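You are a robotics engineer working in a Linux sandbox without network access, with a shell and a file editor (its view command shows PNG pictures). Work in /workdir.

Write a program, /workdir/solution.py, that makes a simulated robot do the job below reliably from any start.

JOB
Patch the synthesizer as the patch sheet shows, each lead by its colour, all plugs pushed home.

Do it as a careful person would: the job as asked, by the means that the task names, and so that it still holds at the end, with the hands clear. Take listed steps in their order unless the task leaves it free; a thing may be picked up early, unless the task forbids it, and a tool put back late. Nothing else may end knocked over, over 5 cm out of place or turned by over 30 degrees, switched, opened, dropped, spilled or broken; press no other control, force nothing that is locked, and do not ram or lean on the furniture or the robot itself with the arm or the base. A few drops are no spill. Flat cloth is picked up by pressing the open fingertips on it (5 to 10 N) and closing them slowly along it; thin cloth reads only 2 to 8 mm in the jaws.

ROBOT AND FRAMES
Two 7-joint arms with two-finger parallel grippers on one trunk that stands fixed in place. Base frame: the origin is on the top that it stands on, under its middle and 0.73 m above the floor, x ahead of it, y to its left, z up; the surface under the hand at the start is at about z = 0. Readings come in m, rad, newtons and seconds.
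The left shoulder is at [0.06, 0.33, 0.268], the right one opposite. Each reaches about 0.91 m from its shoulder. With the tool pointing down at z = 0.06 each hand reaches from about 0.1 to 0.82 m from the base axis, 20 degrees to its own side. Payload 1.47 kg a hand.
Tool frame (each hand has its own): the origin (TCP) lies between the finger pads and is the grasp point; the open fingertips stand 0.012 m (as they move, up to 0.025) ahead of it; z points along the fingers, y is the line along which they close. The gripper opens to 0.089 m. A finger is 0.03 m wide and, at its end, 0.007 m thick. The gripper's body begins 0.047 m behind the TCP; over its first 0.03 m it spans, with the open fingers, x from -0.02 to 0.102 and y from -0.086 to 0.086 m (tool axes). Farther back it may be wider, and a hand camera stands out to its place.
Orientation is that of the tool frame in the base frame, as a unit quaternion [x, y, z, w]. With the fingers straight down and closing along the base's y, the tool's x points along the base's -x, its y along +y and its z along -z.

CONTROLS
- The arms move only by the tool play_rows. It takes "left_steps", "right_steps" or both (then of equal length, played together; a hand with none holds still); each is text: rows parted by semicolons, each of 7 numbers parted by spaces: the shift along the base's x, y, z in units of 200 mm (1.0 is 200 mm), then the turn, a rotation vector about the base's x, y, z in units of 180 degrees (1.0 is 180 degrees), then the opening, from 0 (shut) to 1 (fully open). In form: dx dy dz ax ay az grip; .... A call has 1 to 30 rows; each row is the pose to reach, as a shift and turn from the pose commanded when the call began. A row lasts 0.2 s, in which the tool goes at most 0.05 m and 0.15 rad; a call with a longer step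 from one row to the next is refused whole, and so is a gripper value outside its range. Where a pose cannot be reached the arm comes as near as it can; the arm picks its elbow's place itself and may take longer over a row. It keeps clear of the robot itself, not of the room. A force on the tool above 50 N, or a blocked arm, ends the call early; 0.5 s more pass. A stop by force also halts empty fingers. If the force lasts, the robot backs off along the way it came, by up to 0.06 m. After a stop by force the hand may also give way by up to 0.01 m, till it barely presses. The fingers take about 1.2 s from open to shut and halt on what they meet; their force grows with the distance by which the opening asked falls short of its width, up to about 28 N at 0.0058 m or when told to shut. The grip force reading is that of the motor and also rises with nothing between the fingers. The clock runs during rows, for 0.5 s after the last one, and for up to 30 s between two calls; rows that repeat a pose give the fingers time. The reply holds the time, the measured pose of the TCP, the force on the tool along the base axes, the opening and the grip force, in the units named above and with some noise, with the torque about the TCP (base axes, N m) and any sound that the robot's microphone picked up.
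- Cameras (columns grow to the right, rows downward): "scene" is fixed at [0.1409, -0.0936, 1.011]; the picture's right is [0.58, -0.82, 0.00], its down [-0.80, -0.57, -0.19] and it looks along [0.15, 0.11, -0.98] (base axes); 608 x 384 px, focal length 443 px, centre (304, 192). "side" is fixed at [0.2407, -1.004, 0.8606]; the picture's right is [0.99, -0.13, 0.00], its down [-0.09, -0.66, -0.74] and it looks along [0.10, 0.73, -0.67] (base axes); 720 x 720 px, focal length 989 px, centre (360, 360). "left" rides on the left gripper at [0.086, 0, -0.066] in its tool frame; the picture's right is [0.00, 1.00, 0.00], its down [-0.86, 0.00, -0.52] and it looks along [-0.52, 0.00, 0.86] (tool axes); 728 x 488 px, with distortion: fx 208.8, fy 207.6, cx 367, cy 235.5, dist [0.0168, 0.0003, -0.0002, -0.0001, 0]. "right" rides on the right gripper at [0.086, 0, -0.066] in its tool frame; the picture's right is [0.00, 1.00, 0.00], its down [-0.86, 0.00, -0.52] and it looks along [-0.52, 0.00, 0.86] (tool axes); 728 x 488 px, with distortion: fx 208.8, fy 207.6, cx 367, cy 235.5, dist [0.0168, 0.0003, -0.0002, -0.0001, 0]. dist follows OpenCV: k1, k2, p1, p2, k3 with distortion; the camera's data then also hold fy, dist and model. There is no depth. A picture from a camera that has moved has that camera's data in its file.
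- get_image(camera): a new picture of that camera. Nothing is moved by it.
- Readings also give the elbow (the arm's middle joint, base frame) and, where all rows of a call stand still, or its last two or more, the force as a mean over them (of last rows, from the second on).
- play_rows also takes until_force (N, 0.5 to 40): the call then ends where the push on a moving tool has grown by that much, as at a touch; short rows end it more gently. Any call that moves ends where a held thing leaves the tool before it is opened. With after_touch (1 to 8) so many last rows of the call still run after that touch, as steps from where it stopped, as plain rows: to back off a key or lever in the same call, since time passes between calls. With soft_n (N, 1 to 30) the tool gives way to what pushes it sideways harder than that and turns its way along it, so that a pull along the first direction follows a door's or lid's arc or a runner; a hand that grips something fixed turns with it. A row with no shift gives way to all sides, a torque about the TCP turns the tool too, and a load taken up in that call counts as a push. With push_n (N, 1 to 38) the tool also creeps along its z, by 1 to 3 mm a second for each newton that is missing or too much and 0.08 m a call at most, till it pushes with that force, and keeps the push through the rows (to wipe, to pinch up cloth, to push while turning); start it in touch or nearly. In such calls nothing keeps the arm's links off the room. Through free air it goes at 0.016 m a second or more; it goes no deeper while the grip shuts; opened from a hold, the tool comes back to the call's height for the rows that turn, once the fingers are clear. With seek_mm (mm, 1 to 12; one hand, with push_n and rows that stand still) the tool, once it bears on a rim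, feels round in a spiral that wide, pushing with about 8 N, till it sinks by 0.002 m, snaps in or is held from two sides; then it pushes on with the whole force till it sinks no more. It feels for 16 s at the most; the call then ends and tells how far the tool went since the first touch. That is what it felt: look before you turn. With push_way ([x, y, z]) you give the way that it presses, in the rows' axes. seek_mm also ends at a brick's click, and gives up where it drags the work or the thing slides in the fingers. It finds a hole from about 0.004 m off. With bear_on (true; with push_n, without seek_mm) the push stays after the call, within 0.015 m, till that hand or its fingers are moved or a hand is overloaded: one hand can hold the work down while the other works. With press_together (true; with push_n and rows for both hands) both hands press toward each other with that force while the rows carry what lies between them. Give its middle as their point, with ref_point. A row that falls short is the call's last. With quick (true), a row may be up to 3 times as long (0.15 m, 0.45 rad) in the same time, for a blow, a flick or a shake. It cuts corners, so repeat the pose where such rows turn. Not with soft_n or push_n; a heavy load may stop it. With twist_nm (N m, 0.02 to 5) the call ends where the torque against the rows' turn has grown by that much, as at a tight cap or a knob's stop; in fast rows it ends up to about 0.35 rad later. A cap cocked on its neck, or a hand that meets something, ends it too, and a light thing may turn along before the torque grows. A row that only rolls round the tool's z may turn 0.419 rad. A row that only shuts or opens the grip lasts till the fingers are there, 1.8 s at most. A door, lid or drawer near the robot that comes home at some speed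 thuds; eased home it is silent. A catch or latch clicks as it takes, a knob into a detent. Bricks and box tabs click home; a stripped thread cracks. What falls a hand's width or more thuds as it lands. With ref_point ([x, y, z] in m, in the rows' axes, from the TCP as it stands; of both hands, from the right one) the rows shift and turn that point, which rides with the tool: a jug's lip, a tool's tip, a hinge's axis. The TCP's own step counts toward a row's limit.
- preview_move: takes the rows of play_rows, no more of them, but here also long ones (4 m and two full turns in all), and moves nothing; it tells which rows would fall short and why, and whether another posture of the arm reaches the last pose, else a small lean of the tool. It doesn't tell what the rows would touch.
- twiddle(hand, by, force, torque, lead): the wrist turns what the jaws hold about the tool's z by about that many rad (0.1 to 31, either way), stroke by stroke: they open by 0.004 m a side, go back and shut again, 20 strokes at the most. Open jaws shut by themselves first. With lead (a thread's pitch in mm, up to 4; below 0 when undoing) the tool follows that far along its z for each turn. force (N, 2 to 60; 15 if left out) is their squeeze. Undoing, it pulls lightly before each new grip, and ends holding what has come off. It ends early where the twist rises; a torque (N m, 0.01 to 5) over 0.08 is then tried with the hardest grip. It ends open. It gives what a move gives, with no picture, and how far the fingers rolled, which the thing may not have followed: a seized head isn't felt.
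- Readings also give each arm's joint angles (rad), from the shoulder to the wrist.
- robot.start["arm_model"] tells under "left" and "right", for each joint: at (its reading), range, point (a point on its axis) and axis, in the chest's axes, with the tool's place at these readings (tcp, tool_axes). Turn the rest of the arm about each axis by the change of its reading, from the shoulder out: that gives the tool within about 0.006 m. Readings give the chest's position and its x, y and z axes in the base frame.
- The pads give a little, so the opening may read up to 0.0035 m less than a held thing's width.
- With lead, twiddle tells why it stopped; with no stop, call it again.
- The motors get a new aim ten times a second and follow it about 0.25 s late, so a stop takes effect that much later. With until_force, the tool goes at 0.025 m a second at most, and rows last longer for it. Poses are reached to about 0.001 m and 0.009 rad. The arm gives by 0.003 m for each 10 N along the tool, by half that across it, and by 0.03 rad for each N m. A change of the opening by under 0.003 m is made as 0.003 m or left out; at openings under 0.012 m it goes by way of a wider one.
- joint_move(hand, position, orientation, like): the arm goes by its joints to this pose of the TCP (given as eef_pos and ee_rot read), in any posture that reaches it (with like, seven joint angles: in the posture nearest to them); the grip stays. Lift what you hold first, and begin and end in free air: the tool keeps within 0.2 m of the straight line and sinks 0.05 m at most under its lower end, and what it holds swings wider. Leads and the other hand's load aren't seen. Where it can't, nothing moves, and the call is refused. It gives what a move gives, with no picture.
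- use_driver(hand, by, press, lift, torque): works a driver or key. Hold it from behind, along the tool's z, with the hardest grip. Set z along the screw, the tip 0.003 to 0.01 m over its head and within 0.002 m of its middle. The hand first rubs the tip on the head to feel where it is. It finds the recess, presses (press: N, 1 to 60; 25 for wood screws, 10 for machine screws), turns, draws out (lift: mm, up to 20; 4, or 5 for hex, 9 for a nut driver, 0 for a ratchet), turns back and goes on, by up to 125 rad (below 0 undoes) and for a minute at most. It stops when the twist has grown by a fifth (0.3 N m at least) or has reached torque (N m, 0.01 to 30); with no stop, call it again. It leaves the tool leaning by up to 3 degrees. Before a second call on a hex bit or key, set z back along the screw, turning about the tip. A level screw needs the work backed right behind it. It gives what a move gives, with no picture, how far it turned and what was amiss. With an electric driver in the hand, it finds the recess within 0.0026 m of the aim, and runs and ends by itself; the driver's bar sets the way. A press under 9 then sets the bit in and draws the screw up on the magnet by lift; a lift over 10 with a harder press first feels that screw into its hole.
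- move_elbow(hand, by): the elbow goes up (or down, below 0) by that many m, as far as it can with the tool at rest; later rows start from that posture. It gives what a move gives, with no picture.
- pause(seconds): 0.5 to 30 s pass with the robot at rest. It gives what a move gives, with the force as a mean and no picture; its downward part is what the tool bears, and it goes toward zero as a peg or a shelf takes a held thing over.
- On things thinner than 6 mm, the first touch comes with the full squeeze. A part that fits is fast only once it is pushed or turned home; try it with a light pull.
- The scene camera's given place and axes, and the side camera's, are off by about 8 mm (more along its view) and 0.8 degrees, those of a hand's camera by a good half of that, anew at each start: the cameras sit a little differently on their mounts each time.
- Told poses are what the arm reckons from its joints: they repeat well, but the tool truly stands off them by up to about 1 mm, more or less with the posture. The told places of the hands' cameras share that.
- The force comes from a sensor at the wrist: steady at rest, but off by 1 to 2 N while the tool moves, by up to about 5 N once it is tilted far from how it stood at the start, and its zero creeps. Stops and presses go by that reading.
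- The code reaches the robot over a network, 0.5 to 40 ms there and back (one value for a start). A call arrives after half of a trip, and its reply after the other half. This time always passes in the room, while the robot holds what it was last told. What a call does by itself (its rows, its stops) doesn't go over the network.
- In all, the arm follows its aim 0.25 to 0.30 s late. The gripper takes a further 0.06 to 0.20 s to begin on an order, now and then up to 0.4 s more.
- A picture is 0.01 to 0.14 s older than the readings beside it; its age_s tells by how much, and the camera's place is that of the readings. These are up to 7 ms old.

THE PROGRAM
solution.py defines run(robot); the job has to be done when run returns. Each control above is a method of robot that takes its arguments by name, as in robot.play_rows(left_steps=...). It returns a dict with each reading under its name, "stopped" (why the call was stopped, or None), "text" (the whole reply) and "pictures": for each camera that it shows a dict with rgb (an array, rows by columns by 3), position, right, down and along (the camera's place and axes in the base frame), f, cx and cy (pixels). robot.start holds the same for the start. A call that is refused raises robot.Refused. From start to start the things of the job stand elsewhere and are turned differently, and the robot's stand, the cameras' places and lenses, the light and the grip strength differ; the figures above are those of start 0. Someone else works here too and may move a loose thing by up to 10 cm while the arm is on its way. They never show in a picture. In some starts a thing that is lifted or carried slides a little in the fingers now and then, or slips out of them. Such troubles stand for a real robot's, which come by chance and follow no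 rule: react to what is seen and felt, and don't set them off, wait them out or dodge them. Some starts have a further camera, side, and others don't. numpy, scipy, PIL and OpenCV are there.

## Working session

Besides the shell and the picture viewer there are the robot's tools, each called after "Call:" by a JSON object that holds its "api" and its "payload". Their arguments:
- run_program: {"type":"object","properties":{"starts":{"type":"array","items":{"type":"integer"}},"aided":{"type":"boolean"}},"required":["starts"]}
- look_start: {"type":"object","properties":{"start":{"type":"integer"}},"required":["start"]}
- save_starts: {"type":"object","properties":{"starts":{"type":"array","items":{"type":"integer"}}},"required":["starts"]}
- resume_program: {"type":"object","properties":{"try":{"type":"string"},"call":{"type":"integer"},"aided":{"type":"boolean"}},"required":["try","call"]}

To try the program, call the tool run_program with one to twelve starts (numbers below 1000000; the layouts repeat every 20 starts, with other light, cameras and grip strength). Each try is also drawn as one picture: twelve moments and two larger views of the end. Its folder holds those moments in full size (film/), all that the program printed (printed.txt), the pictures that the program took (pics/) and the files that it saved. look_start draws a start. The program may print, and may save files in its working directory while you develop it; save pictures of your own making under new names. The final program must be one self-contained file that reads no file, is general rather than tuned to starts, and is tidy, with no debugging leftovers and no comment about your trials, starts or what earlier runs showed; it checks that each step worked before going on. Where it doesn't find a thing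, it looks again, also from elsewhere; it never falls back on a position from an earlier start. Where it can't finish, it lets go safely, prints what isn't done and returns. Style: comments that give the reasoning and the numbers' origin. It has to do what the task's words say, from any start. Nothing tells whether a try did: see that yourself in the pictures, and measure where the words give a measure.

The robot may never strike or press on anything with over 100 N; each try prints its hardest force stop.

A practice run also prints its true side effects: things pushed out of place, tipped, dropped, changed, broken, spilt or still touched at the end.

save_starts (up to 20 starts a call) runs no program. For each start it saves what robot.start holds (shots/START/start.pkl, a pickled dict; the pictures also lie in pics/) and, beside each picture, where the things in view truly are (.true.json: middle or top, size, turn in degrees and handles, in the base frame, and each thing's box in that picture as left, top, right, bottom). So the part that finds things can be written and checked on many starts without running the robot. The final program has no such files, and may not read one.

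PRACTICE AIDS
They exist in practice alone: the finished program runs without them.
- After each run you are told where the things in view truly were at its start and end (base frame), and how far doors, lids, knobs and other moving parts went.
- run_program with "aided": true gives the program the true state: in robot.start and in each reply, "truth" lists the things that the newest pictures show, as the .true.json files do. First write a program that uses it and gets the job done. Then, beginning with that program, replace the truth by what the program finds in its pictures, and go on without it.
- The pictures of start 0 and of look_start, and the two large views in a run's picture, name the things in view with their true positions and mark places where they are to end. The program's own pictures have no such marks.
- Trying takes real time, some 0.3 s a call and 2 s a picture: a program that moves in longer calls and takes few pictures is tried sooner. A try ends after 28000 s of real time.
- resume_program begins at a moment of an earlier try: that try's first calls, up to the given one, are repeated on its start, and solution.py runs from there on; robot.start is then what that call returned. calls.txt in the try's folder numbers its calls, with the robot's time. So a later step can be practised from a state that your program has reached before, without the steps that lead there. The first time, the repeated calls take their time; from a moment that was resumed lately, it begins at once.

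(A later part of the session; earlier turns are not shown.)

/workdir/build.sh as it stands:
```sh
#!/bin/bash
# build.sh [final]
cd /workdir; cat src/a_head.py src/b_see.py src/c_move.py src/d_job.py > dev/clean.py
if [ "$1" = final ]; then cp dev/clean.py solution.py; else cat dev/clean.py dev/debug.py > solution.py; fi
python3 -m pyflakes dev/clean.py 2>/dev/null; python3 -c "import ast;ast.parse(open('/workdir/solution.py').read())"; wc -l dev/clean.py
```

```bash
cd /workdir && sed -n 471,960p src/d_job.py
```

```text
                return scene.loose[colour]
        raise Trouble(f"no loose {colour} plug is to be seen")

    def settled(self, plug):
        """A plug that is seen lying flat, within the error of seeing, is taken to do so; and
        none lies lower than that."""
        height = self.scene.ground(plug.centre[None])[0] + BARREL_RADIUS
        if plug.centre[2] < height + 0.003 and abs(plug.axis[2]) < 0.07:
            return Plug(np.append(plug.centre[:2], height), unit(plug.axis * (1, 1, 0)))
        return Plug(np.maximum(plug.centre, (-np.inf, -np.inf, height)), plug.axis)

    # ---- handling a plug

    def grips_on(self, plugs, kind):
        """Both hands' grips on these plugs, best first; a hand rather keeps to its own side."""
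        grips = [grip._replace(cost=grip.cost + 1.5 * (hand is not self.hand_for(plug.centre)))
                 for hand in self.hands for plug in plugs for grip in find_grips(hand, plug, kind)]
        return sorted(grips, key=lambda grip: grip.cost)

    def choose_grip(self, plugs):
        """The best grip on one of these plugs, and the way to it."""
        grips = []
        for kind, extra, enough in ((LEANING, 0, 0), (STEEP, 0, 5), (BY_PIN, 4, 5), (BY_ENDS, 4, 6),
                                    (BY_TAIL, 5, np.inf)):
            grips += [grip._replace(cost=grip.cost + extra) for grip in self.grips_on(plugs, kind)]
            grips.sort(key=lambda grip: grip.cost)
            tried = []
            while grips and grips[0].cost < enough and len(tried) < 60:
                grip = grips.pop(0)
                # Where one grip has no way to it, those with much the same posture have none.
                if not any(np.abs(grip.joints - joints).max() < 0.15 for joints in tried):
                    path = plan_approach(*grip[:3])
                    if path is not None:
                        return grip, path
                    tried.append(grip.joints)
        raise Trouble("a plug lies where no grip has room")

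    def choose_direct(self, plugs, jacks):
        """The best grip, way to it and jack for taking a plug straight to a jack, or None."""
        scene, kinds, options = self.scene, {}, []
        for grip in self.grips_on(plugs, LEANING):
            # Of the many like grips, try a few that differ in the wrist's turn or in their lean.
            found = kinds.setdefault((grip.hand, id(grip.plug)), set())
            kind = (grip.joints[6] > 0, round(grip.held.axis[0], 1))
            path = None if kind in found or len(found) == 3 else plan_approach(*grip[:3])
            if path is None:
                continue
            found.add(kind)
            outlying = np.linalg.norm(grip.plug.centre - scene.synth.at)
            for jack in jacks:
                # The lead's other plug should be left in the open, not dragged to the case.
                drag = max(np.linalg.norm(other.centre - scene.jack(jack)) * (other is not grip.plug)
                           for other in plugs)
                options.append((grip.cost + 30 * max(drag - 0.3, 0) + 60 * outlying, grip, path, jack))
        least, best = np.inf, None
        for cost, grip, path, jack in sorted(options, key=lambda option: option[0]):
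            if cost + 2 < least:  # hardly any carry costs less than 2
                cost += plan_carry(*grip[:3], grip.held, jack, but=grip.plug)[0]
                if cost < least:
                    least, best = cost, (grip, path, jack)
        return best

    def take(self, grip, path, colour):
        """Come down over a plug, make sure of it from close by, and close on it."""
        hand, scene, plug, tool = grip.hand, self.scene, grip.plug, grip.tool
        if abs(hand.width - grip.opening) > 0.002:
            hand.grip(grip.opening)
        scene.failed_grips.append(to_world(tool, 0.025 * Z))  # struck off once it has served
        hand.follow(path, 0.005)
        if not hand.creep(blend(hand.pose, raised(tool, 0.03)), touch=4, step=0.004):
            raise Trouble("something is in the hand's way")
        mates = [other for other in scene.loose[colour] if other is not plug]
        seen, matches = fit_plug([hand.look()], colour, scene.synth, plug, *mates)
        if matches[0, 0] > 0.35 and (matches[0, 1] < 0.42 or angle_between(seen.axis, plug.axis) > 15
                                     or np.linalg.norm(seen.centre - plug.centre) > 0.007):
            scene.failed_grips.pop()
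            raise Trouble(f"the {colour} plug is not where it was")
        # Feel for the ground, which the fingertips are to clear by a millimetre.
        if hand.slide(raised(tool, 0.02), step=0.002, touch=3) or hand.feel_down(0.0235):
            hand.slide(raised(hand.pose, 0.0008))
        if hand.pose.at[2] - tool.at[2] > max(grip.depth - 0.0015, 0.0015):
            raise Trouble("something lies under the fingers")
        free = hand.read("wrist_force")
        hand.close_on(in_world(tool, grip.held), grip.kind.widths)
        # Closing may press the fingertips on the ground or wedge the plug against something. The
        # hand gives way to that now, or its easing off would later pass for a tug.
        for _ in range(2):
            push = np.maximum(hand.read("wrist_force") - free, (-np.inf, -np.inf, 0))
            if np.linalg.norm(push) > 1.8:
                hand.slide(Pose(hand.pose.at + 0.003 * unit(push), hand.pose.axes), step=0.001, touch=6)
        scene.loose[colour] = mates

    def draw_out(self, hand, colour, plug):
        """Lay a plug that has just been gripped down near by, where it has room all round."""
        scene, start, leash = self.scene, hand.pose, self.leash_of(colour)
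        if scene.ground(plug.centre[None])[0] > BOARD_Z:
            self.let_go(hand, colour)
            return

        def room(shifts):
            points = (plug_points(plug) + shifts[:, None]) * (1, 1, 0)
            return box_distance(to_frame(scene.synth, points), CASE).min(axis=1)

        shifts = np.array([length * turn(Z, bearing) @ X for length in (0.05, 0.08, 0.11)
                           for bearing in range(0, 360, 15)])
        points = (plug_points(plug) + shifts[:, None]) * (1, 1, 0)
        apart = np.linalg.norm(points[:, :, None] - scene.plug_obstacles() * (1, 1, 0), axis=-1)
        stretch = np.linalg.norm(plug.centre + shifts - leash.at, axis=1) - (leash.length - 0.03)
        # It is to end clear of the case and of other plugs, and not to scrape along the case.
        costs = (3 * shortfall(room(shifts), 0.06) + 6 * shortfall(room(0.02 * unit(shifts)), 0.018)
                 + 3 * shortfall(apart.min(axis=(1, 2), initial=1), 0.04)
                 + 5 * np.linalg.norm(shifts, axis=1) + 30 * np.maximum(stretch, 0)
                 + (np.ptp(scene.ground(points), axis=1) > 0))
        least, best = np.inf, None
        for i in np.argsort(costs):
            end = Pose(start.at + shifts[i] + 0.022 * Z, start.axes)
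            poses = through([start, raised(start, 0.022), end])
            if costs[i] < least and scene.hand_room(stack(poses), hand.opening).min() > 0.002:
                ascent = blend(end, raised(end, hand.headroom(end)))
                cost = costs[i] + hand.route(poses + ascent, hand.joints)[1] / 2
                if cost < least:
                    least, best = cost, poses
        if best:
            self.carry(hand, best, back=1)
        shift = (hand.pose.at - start.at) * (1, 1, 0)
        self.last_seen[colour] = plug.centre + shift
        hand.feel_down(0.035)
        hand.grip(hand.width + 0.014)
        hand.rise()
        if np.linalg.norm(shift) < 0.02:
            raise Trouble(f"the {colour} plug could not be drawn out")

    def leash_of(self, colour):
        """The leash on a held plug, from its mate in a jack or lying loose."""
        scene = self.scene
        ends = [scene.jack(jack) + (COLLAR - TAIL) * Z for jack, own in scene.seated.items() if own == colour]
        ends += [plug.centre for plug in scene.loose[colour]]
        return Leash(ends[0] if ends else self.last_seen[colour], self.leash)

    def carry(self, hand, poses, back=3):
        """Take the held plug through the poses, and tell whether it got there without a tug."""
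        if hand.creep(poses, back=back):
            return True
        print("A cord has tugged at the hand.")
        self.leash -= 0.035
        if self.leash < LEASH - 0.15:
            raise Trouble("the cord is caught")
        return False

    def carry_to_any(self, hand, colour, goals):
        """Take the held plug the high way to the first goal that can be reached; gives its index."""
        for i, goal in enumerate(goals):
            poses = high_way(self.scene, hand.pose, goal, hand.held, self.leash_of(colour))[0]
            if np.isfinite(hand.route(poses, hand.joints)[1]):
                return i if self.carry(hand, poses) else None
        raise Trouble(f"the {hand.name} arm finds no way for the plug")

    def regrip(self, hand, colour):
        """While the other hand holds the pin like a vice, swing the fingers in line with the plug."""
        vice = hand.other
        vice.grip(0.04)
        for skip in range(0, 24, 4):
            meetings = plan_meetings(hand, self.leash_of(colour))[skip:]
            i = self.carry_to_any(hand, colour, [meeting[0] for meeting in meetings])
            if i is None:
                continue
            _, waiting, choice = meetings[i]
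            on_pin = compose(hand.pose, vice_poses(hand.held)[choice])
            closing, cost = vice.route(blend(vice.arm.tool_at(waiting), on_pin), waiting)
            swing = blend(hand.pose, compose(hand.pose, along_plug(hand.held)), hand.held.centre)
            if np.isfinite(cost) and np.isfinite(hand.route(swing, hand.joints, closing[-1:])[1]):
                path = vice.way_to(waiting, 60)
                if path is not None:
                    break
        else:
            raise Trouble("the hands find no place to meet")
        vice.follow(path)
        vice.glide(backed(on_pin, 0.03))
        if vice.slide(on_pin, step=0.005, touch=6):
            raise Trouble("something is in the other hand's way")
        vice.close_on(in_world(hand.pose, hand.held), THIN)
        plug = in_world(vice.pose, vice.held)
        along, pivot = compose(hand.pose, along_plug(in_tool(hand.pose, plug))), hand.held.centre
        hand.grip(0.026)
        hand.glide(along, pivot)
        hand.slide(along)
        hand.close_on(plug, THICK)
        vice.grip(0.03)
        vice.glide(backed(vice.pose, 0.07))
        vice.park()

    def bring(self, hand, colour, jack, low):
        """Carry the held plug to the hover over a jack; gives the hand's yaw there."""
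        scene = self.scene
        for _ in range(6):
            leash, synth = None if low else self.leash_of(colour), scene.synth
            _, poses, yaw = plan_carry(hand, hand.pose, hand.joints, hand.held, jack, leash)
            if poses is None and not low:
                break
            # A loop that has caught on the low way comes off if all of that way is retraced.
            if poses is not None and self.carry(hand, poses, len(poses) if low else 3):
                if self.follow_synth(hand.look()) is False:
                    raise Trouble("the synthesizer is not where it was")
                if np.linalg.norm(scene.jack(jack) - to_world(synth, JACKS[jack])) < 0.008:
                    return yaw
            low = False
        raise Trouble("the arm cannot carry the plug to its jack")

    def find_hole(self, hand, jack, yaw):
        """Feel for a jack with the plug's tip, and tell whether it went in.

        The plug may have tilted between the pads, which the hand's camera cannot see, so the tip
        is tried mostly along that line. It only taps, as rubbing would tilt the plug further.
        """
        place, axes = self.scene.jack(jack), turn(Z, yaw)
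        taps = itertools.product(np.linspace(-0.012, 0.012, 11), (0, 0.002, -0.002), [0.004])
        for tap in sorted(taps, key=lambda tap: np.hypot(tap[0], 2.5 * tap[1]))[:21]:
            hand.slide(upright(hand.held, place + axes @ tap, yaw), step=0.004, touch=4)
            # With 8 N, the jack's chamfer draws in a tip that is up to 1.5 mm off.
            hand.feel_down(0.0135, step=0.0006, touch=8)
            depth = place[2] + TIP - in_world(hand.pose, hand.held).centre[2]
            if depth > 0.0055:  # beside a jack's ring, the tip sinks by 3 mm
                if abs(tap[0]) > 0.003:
                    # With its tip held, the plug turns upright as the hand goes back over it.
                    hand.slide(Pose(hand.pose.at - tap[0] * axes[:, 0], hand.pose.axes),
                               step=0.001, touch=5)
                return True
            hand.slide(raised(hand.pose, 0.004 + max(depth, 0)))
        return False

    def insert(self, hand, colour, jack, low):
        """Put the held plug into a jack. If the tip misses it, the plug is set anew in the grip."""
        yaw = self.bring(hand, colour, jack, low)
        if not self.find_hole(hand, jack, yaw):
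            print(f"The {colour} plug did not find its jack.")
            self.regrip(hand, colour)
            yaw = self.bring(hand, colour, jack, low=False)
            if not self.find_hole(hand, jack, yaw):
                raise Trouble(f"the {colour} plug does not find its jack")
        # A light push takes the pin 19 mm down to the jack's spring, and a firm one past it.
        for force in (9, 22):
            snapped = hand.press(force, 5, seek_mm=2.5)
            hand.check(touch=True)
            if snapped:
                break
            off = in_world(hand.pose, hand.held).centre - self.scene.jack(jack)
            # The plug may sit up to 8 mm lower in the fingers than it is reckoned to.
            if off[2] > TIP - 0.009 or np.linalg.norm(off[:2]) > 0.005:
                hand.hop(raised(hand.pose, 0.005), hand.joints)
                raise Trouble(f"the {colour} plug does not go in")
        self.scene.seated[jack] = colour
        hand.grip(0.026)
        if not snapped:
            self.push_home(hand, jack, yaw)
        self.leave(hand, colour)

    def push_home(self, hand, jack, yaw):
        """Push a standing plug by its shoulder, with the fingers half closed on either side.
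        Tells whether it was heard to snap or felt to be home."""
        home = pushing_pose(self.scene.jack(jack), yaw)
        for force in (30, 38):
            hand.glide(raised(home, 0.022), 0.025 * Z)
            hand.slide(raised(home, 0.022))
            hand.grip(0.0105)
            snapped = hand.press(force, 20, soft_n=3)
            proud = hand.pose.at[2] - home.at[2]
            hand.grip(0.026)
            if snapped or abs(proud) < 0.003:
                self.stalled.discard(jack)
                return True
        self.stalled.add(jack)
        self.doubtful = True
        return False

    def leave(self, hand, colour):
        """Take the fingers off a seated plug and up, without pulling at a cord.

        A cord that runs round a finger catches on the pad's upper edge, so the hand first steps
        away from the side on which the cord passes.
        """
        hand.hop(raised(hand.pose, 0.008), hand.joints)
        hand.grip(0.036)
        view, start = hand.look(), hand.pose
        fingers = [(0.0155, side * (0.023 + 0.2 * max(-0.01 - z, 0)), z)
                   for side in (-1, 1) for z in np.arange(-0.06, 0.012, 0.001)]
        in_front = view.lookup(view.mask(colour), to_world(start, fingers)).max() > 0.5
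        away = unit(start.axes[:, 0] * (1, 1, 0)) * (-1 if in_front else 1)
        hand.slide(Pose(start.at + 0.035 * away + 0.012 * Z, start.axes), touch=3)
        hand.rise()

    def lay_down(self, hand, colour):
        """Put the held plug on the board beside the case, as near level as the grip allows."""
        scene, held = self.scene, hand.held
        tilt = np.degrees(np.arctan2(held.axis[0], held.axis[2]))
        lean = np.clip(np.copysign(90, tilt) - tilt, -50, 50)
        other_end = self.leash_of(colour).at
        tools, costs = [], []
        for x, y, yaw in itertools.product((-0.1, -0.04), (-0.28, -0.23, 0.23, 0.28), range(0, 360, 30)):
            spot, axes = to_world(scene.synth, (x, y, BOARD_Z)), turn(Z, yaw) @ DOWN @ turn(Y, lean)
            low = ((hand.outline - held.centre) @ axes[2]).min()
            tools.append(Pose(spot + (0.02 - low) * Z - axes @ held.centre, axes))
            away = spot - other_end
            costs.append(40 * max(np.linalg.norm(away) - 0.28, 0)
                         + angle_between(axes @ held.axis, away) / 60)
        costs += hand.best_postures(stack(tools))[1]
        costs += 10 * shortfall(scene.hand_room(stack(tools), 0.03), 0.025)
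        goals = [tools[i] for i in np.argsort(costs)[:min(12, np.isfinite(costs).sum())]]
        while self.carry_to_any(hand, colour, goals) is None:
            goals = goals[1:]

    def let_go(self, hand, colour):
        """After trouble: set down what is in the fingers, and take the hand up."""
        if hand.held is not None and hand.width > 0.003:
            hand.span = hand.width
            try:
                self.leash = LEASH - 0.05
                self.lay_down(hand, colour)
            except Trouble as trouble:
                print(f"Laying the {colour} plug down: {trouble}.")
            hand.span = 0
            with contextlib.suppress(Trouble):  # whatever stops it, the plug is as low as it goes
                hand.feel_down(hand.pose.at[2])
        if hand.held is not None:
            self.last_seen[colour] = in_world(hand.pose, hand.held).centre * (1, 1, 0) + 0.016 * Z
        if hand.asked < 0.02:
            hand.grip(hand.width + 0.016)
        hand.rise()

    def plug_in(self, colour):
        """Put one of a lead's loose plugs into one of its empty jacks."""
        jacks = [jack for jack in self.patch[colour] if jack not in self.scene.seated]
        self.leash = LEASH
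        self.refind_synth()
        plugs = self.find_loose(colour)
        for plug, jack in itertools.product(plugs, jacks):
            miss = segment_distance(self.scene.jack(jack), *plug_points(plug, COLLAR, TIP)[[0, -1]])
            if miss < 0.006 and angle_between(plug.axis, -Z) < 18:
                # It stands in its jack already; the inspection will tell whether it is home.
                self.scene.seated[jack], self.doubtful = colour, True
                self.scene.loose[colour] = [other for other in plugs if other is not plug]
                return
        for hand in self.hands:
            hand.park()
        direct = self.choose_direct(plugs, jacks) if len(jacks) == 2 else None
        grip, path = direct[:2] if direct else self.choose_grip(plugs)
        self.take(grip, path, colour)
        if direct:
            self.insert(grip.hand, colour, direct[2], low=True)
        elif grip.kind.widths is not THICK:
            self.draw_out(grip.hand, colour, grip.plug)
        else:
            self.regrip(grip.hand, colour)
            jack = min(jacks, key=lambda jack: np.linalg.norm(self.scene.jack(jack) - grip.plug.centre))
            self.insert(grip.hand, colour, jack, low=False)
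        self.scene.failed_grips.pop()

    def inspect(self):
        """Look at the plugs that were put in. Those that are gone are struck off; those that
        stand proud are given as a list of their jacks."""
        scene, views = self.scene, []
        self.refind_synth()
        middle = to_world(scene.synth, (-0.035, 0, HOME_Z))
        for hand in self.hands:
            hand.other.park()
            for bearing in (160, 110):
                way = turn(Z, hand.side * bearing) @ turn(Y, -40) @ X
                views.append(hand.look_at(middle + 0.04 * hand.side * Y, 0.3,
                                          lambda ways: angle_between(ways, way) / 20))
        self.doubtful, self.proud = False, []
        for jack, colour in list(scene.seated.items()):
            home = scene.jack(jack) + COLLAR * Z
            # Before it snaps home, a plug stands 10 to 12 mm higher.
            if max(presence(views, colour, scene.synth, Plug(home + height * Z, -Z))
                   for height in (0, 0.012)) < 0.3:
                print(f"The {colour} plug is no longer in its jack.")
                del scene.seated[jack]
                self.stalled.discard(jack)
                self.last_seen[colour] = home
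            elif jack in self.stalled:  # a cord under its collar keeps it only 5 mm too high
                self.proud.append(jack)
            elif jack not in self.felt_home:
                plug = fit_plug(views, colour, scene.synth, Plug(home, -Z))[0]
                # Its dark lower end makes it look 2 mm too high, its cord behind it up to 5 more.
                if plug.centre[2] - home[2] > 0.008:
                    self.proud.append(jack)

    def finish_push(self, jack):
        """Come down over a plug that stands proud, and push it home."""
        scene, colour = self.scene, self.scene.seated[jack]
        yaws = np.arange(-180, 180, 15)
        tools = stack([pushing_pose(scene.jack(jack), yaw) for yaw in yaws])
        hand = self.hand_for(scene.jack(jack))
        hand.other.park()
        hand.park()
        joints, costs = hand.best_postures(tools)
        costs += 5 * shortfall(scene.hand_room(tools, 0.036), 0.01)
        for i in np.argsort(costs)[:min(6, np.isfinite(costs).sum())]:
            path = plan_approach(hand, Pose(tools.at[i], tools.axes[i]), joints[i])
            if path is not None:
                hand.grip(0.036)
                hand.follow(path)
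                if self.push_home(hand, jack, yaws[i]):
                    self.felt_home.add(jack)
                self.leave(hand, colour)
                return
        raise Trouble("the hand has no room over its jack")

    def missing(self, colour):
        return [jack for jack in self.patch[colour] if jack not in self.scene.seated]

    def attempt(self, step, *arguments, colour=None):
        """Do a step. After trouble, leave the hands empty and raised, and tell what it was."""
        try:
            step(*arguments)
            return None
        except Trouble as trouble:
            print(f"Trouble: {trouble}.")
            for hand in sorted(self.hands, key=lambda hand: hand.held is not None):
                try:
                    self.let_go(hand, colour)
                except Trouble as further:
                    print(f"Letting go: {further}.")
            return str(trouble)

    def persist(self, step):
        """Try a step up to three times, and tell whether it worked."""
        return any(self.attempt(step) is None for _ in range(3))

    def remoteness(self, colour):
        """How long a low way a lead's first plug needs; the back row counts as 0.1 m farther."""
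        plug = self.last_seen.get(colour, self.scene.synth.at)
        return min(np.linalg.norm(self.scene.jack(jack) - plug) + 0.1 * (jack[0] == "OUT")
                   for jack in self.patch[colour])

    def patch_lead(self, colour):
        """Work at a lead until both plugs are in, or until one trouble has come four times."""
        troubles = []
        while self.missing(colour) and len(troubles) < 10:
            trouble = self.attempt(self.plug_in, colour, colour=colour)
            troubles.append(trouble)
            if self.doubtful:
                self.persist(self.inspect)
            if trouble and troubles.count(trouble) == 4:
                return

    def patch_all(self):
        # The leads with the longest way go first, while no cords cross it.
        colours = sorted(self.patch, key=self.remoteness, reverse=True)
        for _ in range(4):
            for colour in colours:
                self.patch_lead(colour)
            for jack in self.proud:
                self.attempt(self.finish_push, jack)
            self.doubtful = not self.persist(self.inspect)
            if not self.left_undone():
                return

    def left_undone(self):
        if not self.patch:
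            return ["no lead is patched"]
        name = "{} jack {}".format
        return ([f"no {colour} plug is in the {name(row, column + 1)}"
                 for colour in self.patch for row, column in self.missing(colour)]
                + [f"the plug in the {name(row, column + 1)} is not home" for row, column in self.proud]
                + ["the plugs could not be checked"] * self.doubtful)

    def do(self):
        if all(self.persist(step) for step in (self.find_synth, self.calibrate, self.find_patch)):
            self.attempt(self.survey)  # each plug is looked for again before it is taken
            self.patch_all()
        for hand in self.hands:
            self.attempt(hand.park)


def run(robot):
    job = Job(robot)
    job.do()
    undone = job.left_undone()
    print("Not done: " + "; ".join(undone) + "." if undone else "All four leads are patched.")
```

```bash
cd /workdir && cat runs/036_start219/printed.txt | tail -20; ./sm 036_start219 | tail -20; ./rs 033_start215 5
```

```text
[]
== 036_start219
0@1149 yellow g-l draw_out 
1@1229 yellow g-l regrip OUT1 s ssnap inspect "[]" END 
033_start215 clock 868.3 [('433', 'play_rows')]
```

Call:
{"api": "resume_program", "payload": {"try": "033_start215", "call": 433}}

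```text
start 215: the program ran to its end; ended at 1702 s after 429 calls; force stops 0; side effects: none; picture: runs/037_start215/film.png
truly, at the start (base frame, m): yellow synthesizer lead middle [0.414, -0.138, 0.013]; yellow synthesizer plug middle [0.274, -0.116, 0.017], turned -90.0 degrees; yellow synthesizer plug middle [0.274, -0.16, 0.017], turned -90.0 degrees; green synthesizer lead middle [0.414, 0.387, 0.013]; green synthesizer plug middle [0.273, 0.409, 0.017], turned -90.0 degrees; green synthesizer plug middle [0.273, 0.365, 0.017], turned -90.0 degrees; red synthesizer lead middle [0.414, -0.233, 0.013]; red synthesizer plug middle [0.274, -0.211, 0.017], turned -90.0 degrees; red synthesizer plug middle [0.274, -0.255, 0.017], turned -90.0 degrees; blue synthesizer lead middle [0.414, 0.292, 0.013]; blue synthesizer plug middle [0.273, 0.314, 0.017], turned -90.0 degrees; blue synthesizer plug middle [0.273, 0.27, 0.017], turned -90.0 degrees; desktop synthesizer middle [0.369, 0.077, 0.045], turned -90.0 degrees; synthesizer kit board middle [0.369, 0.077, 0.005], turned -90.0 degrees; patch sheet middle [0.645, 0.077, 0.133], turned -90.0 degrees
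truly, at the end (base frame, m): yellow synthesizer lead middle [0.383, 0.051, 0.148]; yellow synthesizer plug middle [0.364, 0.152, 0.076], turned -127.0 degrees; yellow synthesizer plug middle [0.31, -0.048, 0.076], turned -115.0 degrees; green synthesizer lead middle [0.318, -0.003, 0.209]; green synthesizer plug middle [0.364, -0.048, 0.076], turned 94.0 degrees; green synthesizer plug middle [0.309, 0.052, 0.076], turned 160.0 degrees; red synthesizer lead middle [0.372, 0.153, 0.113]; red synthesizer plug middle [0.364, 0.052, 0.076], turned -82.0 degrees; red synthesizer plug middle [0.309, 0.202, 0.076], turned 28.0 degrees; blue synthesizer lead middle [0.402, 0.12, 0.126]; blue synthesizer plug middle [0.31, 0.102, 0.076], turned -77.0 degrees; blue synthesizer plug middle [0.364, 0.202, 0.076], turned 4.0 degrees
Trouble: the left hand did not close on the plug.
[]
```

```bash
cd /workdir && ./sm 037_start215 | tail; ./sm 033_start215 | tail -12; cat dev/debug.py | head -80
```

```text
== 037_start215
0@868 blue g-r draw_out 
1@945 blue g-l "Trouble: the left hand did not close on the plug." 
2@1019 blue g-l draw_out 
3@1117 blue g-l regrip OUT0 s x push_home snap 
4@1299 yellow d-r IN5 s x push_home snap 
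5@1425 yellow g-r draw_out 
6@1500 yellow g-r regrip OUT1 s ssnap inspect "[]" END 
0@90 red d-r OUT3 s x push_home snap 
1@210 red g-r regrip IN0 s ssnap 
2@378 green d-l IN3 s ssnap 
3@528 green g-l regrip OUT5 s ssnap 
4@727 blue d-l IN2 s ssnap 
5@868 blue g-r draw_out "A cord has tugged at the hand." 
6@937 blue g-r draw_out "A cord has tugged at the hand." 
7@1002 blue g-r draw_out 
8@1074 blue g-r regrip OUT0 s x push_home snap 
9@1267 yellow d-r IN5 s ssnap 
10@1387 yellow g-r draw_out 
11@1457 yellow g-r regrip OUT1 s ssnap inspect "All four leads are patched." END 


# ======== development wrapper (not part of the final program) ========
import time as _time, pickle as _pickle, traceback as _tb, os as _os
np.set_printoptions(precision=4, suppress=True, linewidth=220)
_LOG = open('log.txt', 'w'); _VIEWS = []; _T0 = _time.time(); _N = [0]; _COL = [None]
def _log(*a):
    print('[%4.0f]' % (_time.time() - _T0), *a, file=_LOG, flush=True)
_print = print
def print(*a, **k):
    if not k: _log('PRINT', *a)
    _print(*a, **k)
def _truth(job, colour=None):
    if 'truth' not in job.robot.start: return []
    r = job.robot.preview_move(left_steps='0 0 0 0 0 0 1')
    return [(t['name'][0], t['centre'], t['yaw'], t['tilt']) for t in r.get('truth', []) if 'plug' in t['name'] and (colour is None or colour in t['name'])]
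def _fmt(p): return 'c%s ax%s' % (p.centre + 0.0085 * p.axis, p.axis.round(3))
_call = Job.call
def _dcall(self, control, **a):
    try: _call(self, control, **a)
    except Trouble as t:
        _log('  REFUSED', control, a, t); raise
    r = self.reading; h = a.get('hand') or ('left' if 'left_steps' in a else 'right')
    extra = [l.replace('the force on the tool changed by as much as was asked; the commanded pose now l','TOUCH|').split('|')[0][:400] for l in r['text'].split('\n') if not l.startswith(('left_', 'right_', 'chest', 'clock')) and 'joints allow' not in l]
    dq = '' if 'like' not in a else 'dq%.2f' % np.abs(np.array(a['like']) - r[h + '_joint angles']).max()
    _N[0] += 1
    if 'heard' in r['text'] or (r['stopped'] and 'as was asked' not in r['stopped']): _log('  NOTE', 't%.0f' % r['clock'], extra)
    _log('   ', control[:5], h[0], '#%d' % _N[0], 't%.0f' % r['clock'], r[h + '_eef_pos'], 'q', np.round(r[h + '_joint angles'], 2), dq, 'F', r[h + '_wrist_force'], 'w', r[h + '_gripper_width'], a.get('until_force', ''), extra or '')
Job.call = _dcall
_look = Hand.look
def _dview(self):
    v = _look(self); v.index = len(_VIEWS); picture = v.picture
    _VIEWS.append(dict(hand=self.name, picture={**picture, 'rgb': cv2.imencode('.jpg', picture['rgb'], [cv2.IMWRITE_JPEG_QUALITY, 97, cv2.IMWRITE_JPEG_SAMPLING_FACTOR, cv2.IMWRITE_JPEG_SAMPLING_FACTOR_444])[1]}, mount=self.camera.mount.copy(), gains=self.camera.gains.copy(),
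                       grippers=[(tuple(p), w) for p, w in v.grippers], synth=self.scene.synth and tuple(self.scene.synth), seated=dict(self.scene.seated)))
    _log('    view', v.index, self.name, v.at.round(3)); return v
Hand.look = _dview
def _wrap(owner, name, show=None, truth=False):
    f = getattr(owner, name) if owner else globals()[name]
    def g(*a, **k):
        t = _time.time()
        if owner: _log(name, *[x for x in a[1:] if isinstance(x, (str, bool)) or (isinstance(x, tuple) and isinstance(x[0], str))])
        try: r = f(*a, **k)
        except Trouble as e:
            _log('  <-', name, 'TROUBLE', e, _truth(a[0]) if truth else ''); raise
        if show: _log('  <-', name, '%.1fs' % (_time.time() - t), show(a, r))
        if truth: _log('     TRUTH', _truth(a[0], next((x for x in a[1:] if isinstance(x, str)), None)))
        return r
    setattr(owner, name, g) if owner else globals().__setitem__(name, g)
def _grip(g): return g and '%s %s open %.3f cost %.2f held %s %s q %s' % (g.hand.name, _fmt(g.plug), g.opening, g.cost, g.held.centre, g.held.axis.round(2), g.joints.round(2))
_SHOW = dict(
    calibrate=(lambda a, r: (a[0].scene.synth.at, a[0].scene.synth.axes[1, 0], [(h.camera.mount, h.camera.gains) for h in a[0].hands]), False),
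    find_patch=(lambda a, r: (a[0].scene.sheet.at, a[0].patch), False),
    survey=(lambda a, r: {c: [_fmt(p) for p in v] for c, v in a[0].scene.loose.items()}, False),
    find_loose=(lambda a, r: [_fmt(p) for p in r], True), take=(lambda a, r: _fmt(in_world(a[1].hand.pose, a[1].hand.held)), True),
    choose_direct=(lambda a, r: r and (_grip(r[0]), r[2]), False), choose_grip=(lambda a, r: _grip(r[0]), False), draw_out=(None, True),
    find_hole=(lambda a, r: r, False), regrip=(None, False), insert=(None, True), push_home=(None, False), plug_in=(None, False), let_go=(None, False), leave=(None, True), inspect=(None, False), lay_down=(None, False), bring=(lambda a, r: r, False))
def _probe(self, look=False):
    if 'truth' not in self.robot.start: return
    colour = _COL[0]
    for h in self.hands:
        if h.held is not None:
            if look: h.look()
            _log('  probe', _fmt(in_world(h.pose, h.held)), _truth(self, colour)); return
    _log('  probe', _truth(self, colour))
Job.probe = _probe
for _n, (_s, _t) in _SHOW.items():
    if hasattr(Job, _n): _wrap(Job, _n, _s, _t)
_fs = Job.follow_synth
def _dfs(self, view, *a):
    b = self.scene.synth; r = _fs(self, view, *a)
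    if self.scene.synth is not b: _log('  SYNTH MOVED', view.index, self.scene.synth.at - b.at, self.scene.synth.axes[1, 0] - b.axes[1, 0])
    elif not r: _log('  synth', view.index, r)
    return r
Job.follow_synth = _dfs
_wrap(None, 'fit_plug', lambda a, r: ([v.index for v in a[0]], a[1], _fmt(r[0]), r[1].round(2).tolist()))
_plug_in = Job.plug_in; _SNAP = []
def _snap(self, colour):
    sc = self.scene; _COL[0] = colour
    _SNAP.append(dict(clock=self.reading['clock'], synth=tuple(sc.synth), sheet=tuple(sc.sheet), seated=dict(sc.seated), loose={c: [tuple(p) for p in v] for c, v in sc.loose.items()}, doorpost=sc.doorpost,
                      patch=self.patch, last=dict(self.last_seen), cams=[(h.camera.mount, h.camera.gains) for h in self.hands]))
```

```bash
cd /workdir && ./sg 037_start215 1 '.' 230 | tail -40
```

```text
<- fit_plug 0.1s ([6, 7, 8], 'blue', 'c[0.5706 0.047 0.0281] ax[ 0.628 -0.735 -0.257]', [[1.0, 0.96], [1.0, 0.84], [0.0, 0.0]])
<- fit_plug 0.2s ([6, 7, 8], 'blue', 'c[0.479 0.1897 0.1058] ax[0.559 0.726 0.4 ]', [[0.97, 0.61], [1.0, 0.14], [1.0, 0.0]])
<- fit_plug 0.1s ([6, 7, 8], 'blue', 'c[0.3245 0.0343 0.0396] ax[ 0.199 -0.246 -0.949]', [[0.0, 0.0], [0.83, 0.74], [0.78, 0.85]])
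<- find_loose 10.4s ['c[0.3028 0.2523 0.0208] ax[-0.98 0.07 -0.185]']
TRUTH []
joint l #49 t968 [0.5047, 0.3413, 0.3217] q [-0.17 0.33 -0.01 1.35 0.26 1.97 2.55] F [0.1, 0.8, 0.1] w 0.0359 
joint l #50 t970 [0.5306, 0.3435, 0.3433] q [-0.2 0.19 0.07 1.47 0.21 1.74 1.67] dq0.08 F [0.3, 0.9, 0.1] w 0.0359 
joint l #51 t971 [0.5535, 0.3451, 0.378] q [-0.22 0.04 0.11 1.57 0.16 1.5 0.77] dq0.12 F [0.2, 0.4, -0.1] w 0.0359 
joint l #52 t973 [0.5698, 0.3461, 0.4241] q [-0.19 -0.1 0.1 1.68 0.13 1.27 -0.13] dq0.12 F [0.6, 0.1, -0.5] w 0.0359 
joint l #53 t975 [0.5759, 0.3425, 0.4809] q [-0.04 -0.24 -0. 1.79 0.07 1.04 -1.02] F [1.1, -0.1, -0.1] w 0.0359 
joint l #54 t977 [0.5682, 0.335, 0.5432] q [ 0.01 -0.39 -0.02 1.9 0.01 0.8 -1.89] F [1.1, -0.4, -0.6] w 0.0359 
joint l #55 t978 [0.5601, 0.3303, 0.5726] q [-0.01 -0.45 0. 1.95 0.01 0.7 -2.31] F [1.4, -0.3, -0.1] w 0.0359 
choose_grip
<- choose_grip 0.4s left c[0.3028 0.2523 0.0208] ax[-0.98 0.07 -0.185] open 0.054 cost 6.87 held [-0.0144 -0. 0.0291] [-0.96 -0. 0.28] q [-0.44 -0.3 0.6 2.94 0.85 0.61 0.89]
take blue
play_ l #56 t980 [0.5601, 0.3302, 0.5722] q [-0.01 -0.45 0. 1.95 0.01 0.7 -2.31] F [1.3, -0.2, -0.2] w 0.054 
joint l #57 t982 [0.517, 0.3246, 0.4967] q [ 0. -0.53 -0.01 2.08 0.06 0.88 -1.4 ] F [1.4, -0.2, 0.1] w 0.054 
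joint l #58 t983 [0.4624, 0.3135, 0.4287] q [-0.02 -0.61 -0. 2.19 0.13 1.07 -0.53] F [0.9, 0.1, 0.0] w 0.054 
joint l #59 t985 [0.3985, 0.2976, 0.3698] q [-0.03 -0.68 0. 2.31 0.2 1.26 0.35] F [0.7, 0.3, 0.2] w 0.054 
joint l #60 t987 [0.3287, 0.2783, 0.3215] q [-0.06 -0.76 0.01 2.43 0.27 1.45 1.23] F [0.3, 0.7, 0.2] w 0.054 
joint l #61 t988 [0.3128, 0.2742, 0.3135] q [-0.04 -0.78 -0. 2.46 0.28 1.49 1.43] F [0.3, 0.5, 0.2] w 0.054 
joint l #62 t989 [0.313, 0.2735, 0.2222] q [-0.01 -0.77 -0.01 2.71 0.3 1.24 1.38] F [0.2, 0.7, 0.5] w 0.054 
joint l #63 t990 [0.3128, 0.274, 0.1536] q [-0.3 -0.7 0.3 2.84 0.54 1.09 1.14] F [0.6, 0.6, 0.7] w 0.054 
play_ l #64 t996 [0.3125, 0.2733, 0.0704] q [-0.26 -0.43 0.36 2.95 0.67 0.72 1.03] F [0.5, 0.7, 0.4] w 0.054 4 
view 9 left [0.315 0.373 0.111]
<- fit_plug 0.1s ([9], 'blue', 'c[0.3027 0.2547 0.0208] ax[-0.98 0.069 -0.185]', [[1.0, 0.98]])
play_ l #65 t998 [0.3126, 0.2736, 0.0605] q [-0.25 -0.38 0.36 2.95 0.7 0.67 1.01] F [0.3, 0.7, 0.3] w 0.054 3 
play_ l #66 t1001 [0.3128, 0.2729, 0.0361] q [-0.22 -0.25 0.37 2.95 0.78 0.55 0.95] F [0.4, 0.7, 0.3] w 0.054 3 
play_ l #67 t1002 [0.3129, 0.2733, 0.0369] q [-0.22 -0.26 0.36 2.95 0.77 0.55 0.95] F [0.6, 0.6, 0.5] w 0.0488 
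<- take TROUBLE the left hand did not close on the plug []
<- plug_in TROUBLE the left hand did not close on the plug 
PRINT Trouble: the left hand did not close on the plug.
let_go blue
play_ l #68 t1003 [0.3129, 0.2733, 0.0369] q [-0.22 -0.26 0.36 2.95 0.77 0.55 0.95] F [0.6, 0.6, 0.2] w 0.0644 
play_ l #69 t1008 [0.3124, 0.2732, 0.1291] q [-0.28 -0.64 0.31 2.88 0.57 0.98 1.13] F [0.4, 0.6, 0.3] w 0.0644 3 
joint l #70 t1009 [0.3119, 0.2731, 0.1293] q [-0.54 -0.71 0.57 2.86 0.74 1.09 0.99] F [0.4, 0.7, 0.3] w 0.0644 
play_ l #71 t1014 [0.3131, 0.2738, 0.2212] q [-0.57 -0.85 0.44 2.68 0.6 1.4 1.08] F [0.3, 0.7, 0.3] w 0.0644 3 
joint l #72 t1015 [0.3129, 0.2741, 0.2217] q [-0.01 -0.76 -0.01 2.71 0.29 1.24 1.38] F [0.2, 0.7, 0.3] w 0.0644 
play_ l #73 t1019 [0.3127, 0.273, 0.313] q [-0.02 -0.78 -0.01 2.46 0.28 1.49 1.45] F [0.4, 0.7, 0.2] w 0.0644 3 
let_go blue
```

```bash
cd /workdir && mkdir -p dev/old11 && cp src/*.py dev/old11/ && ./build.sh && grep -n "_RESUME = " solution.py | cut -c1-80
```

```text
2179 dev/clean.py
2263:_RESUME = None
```

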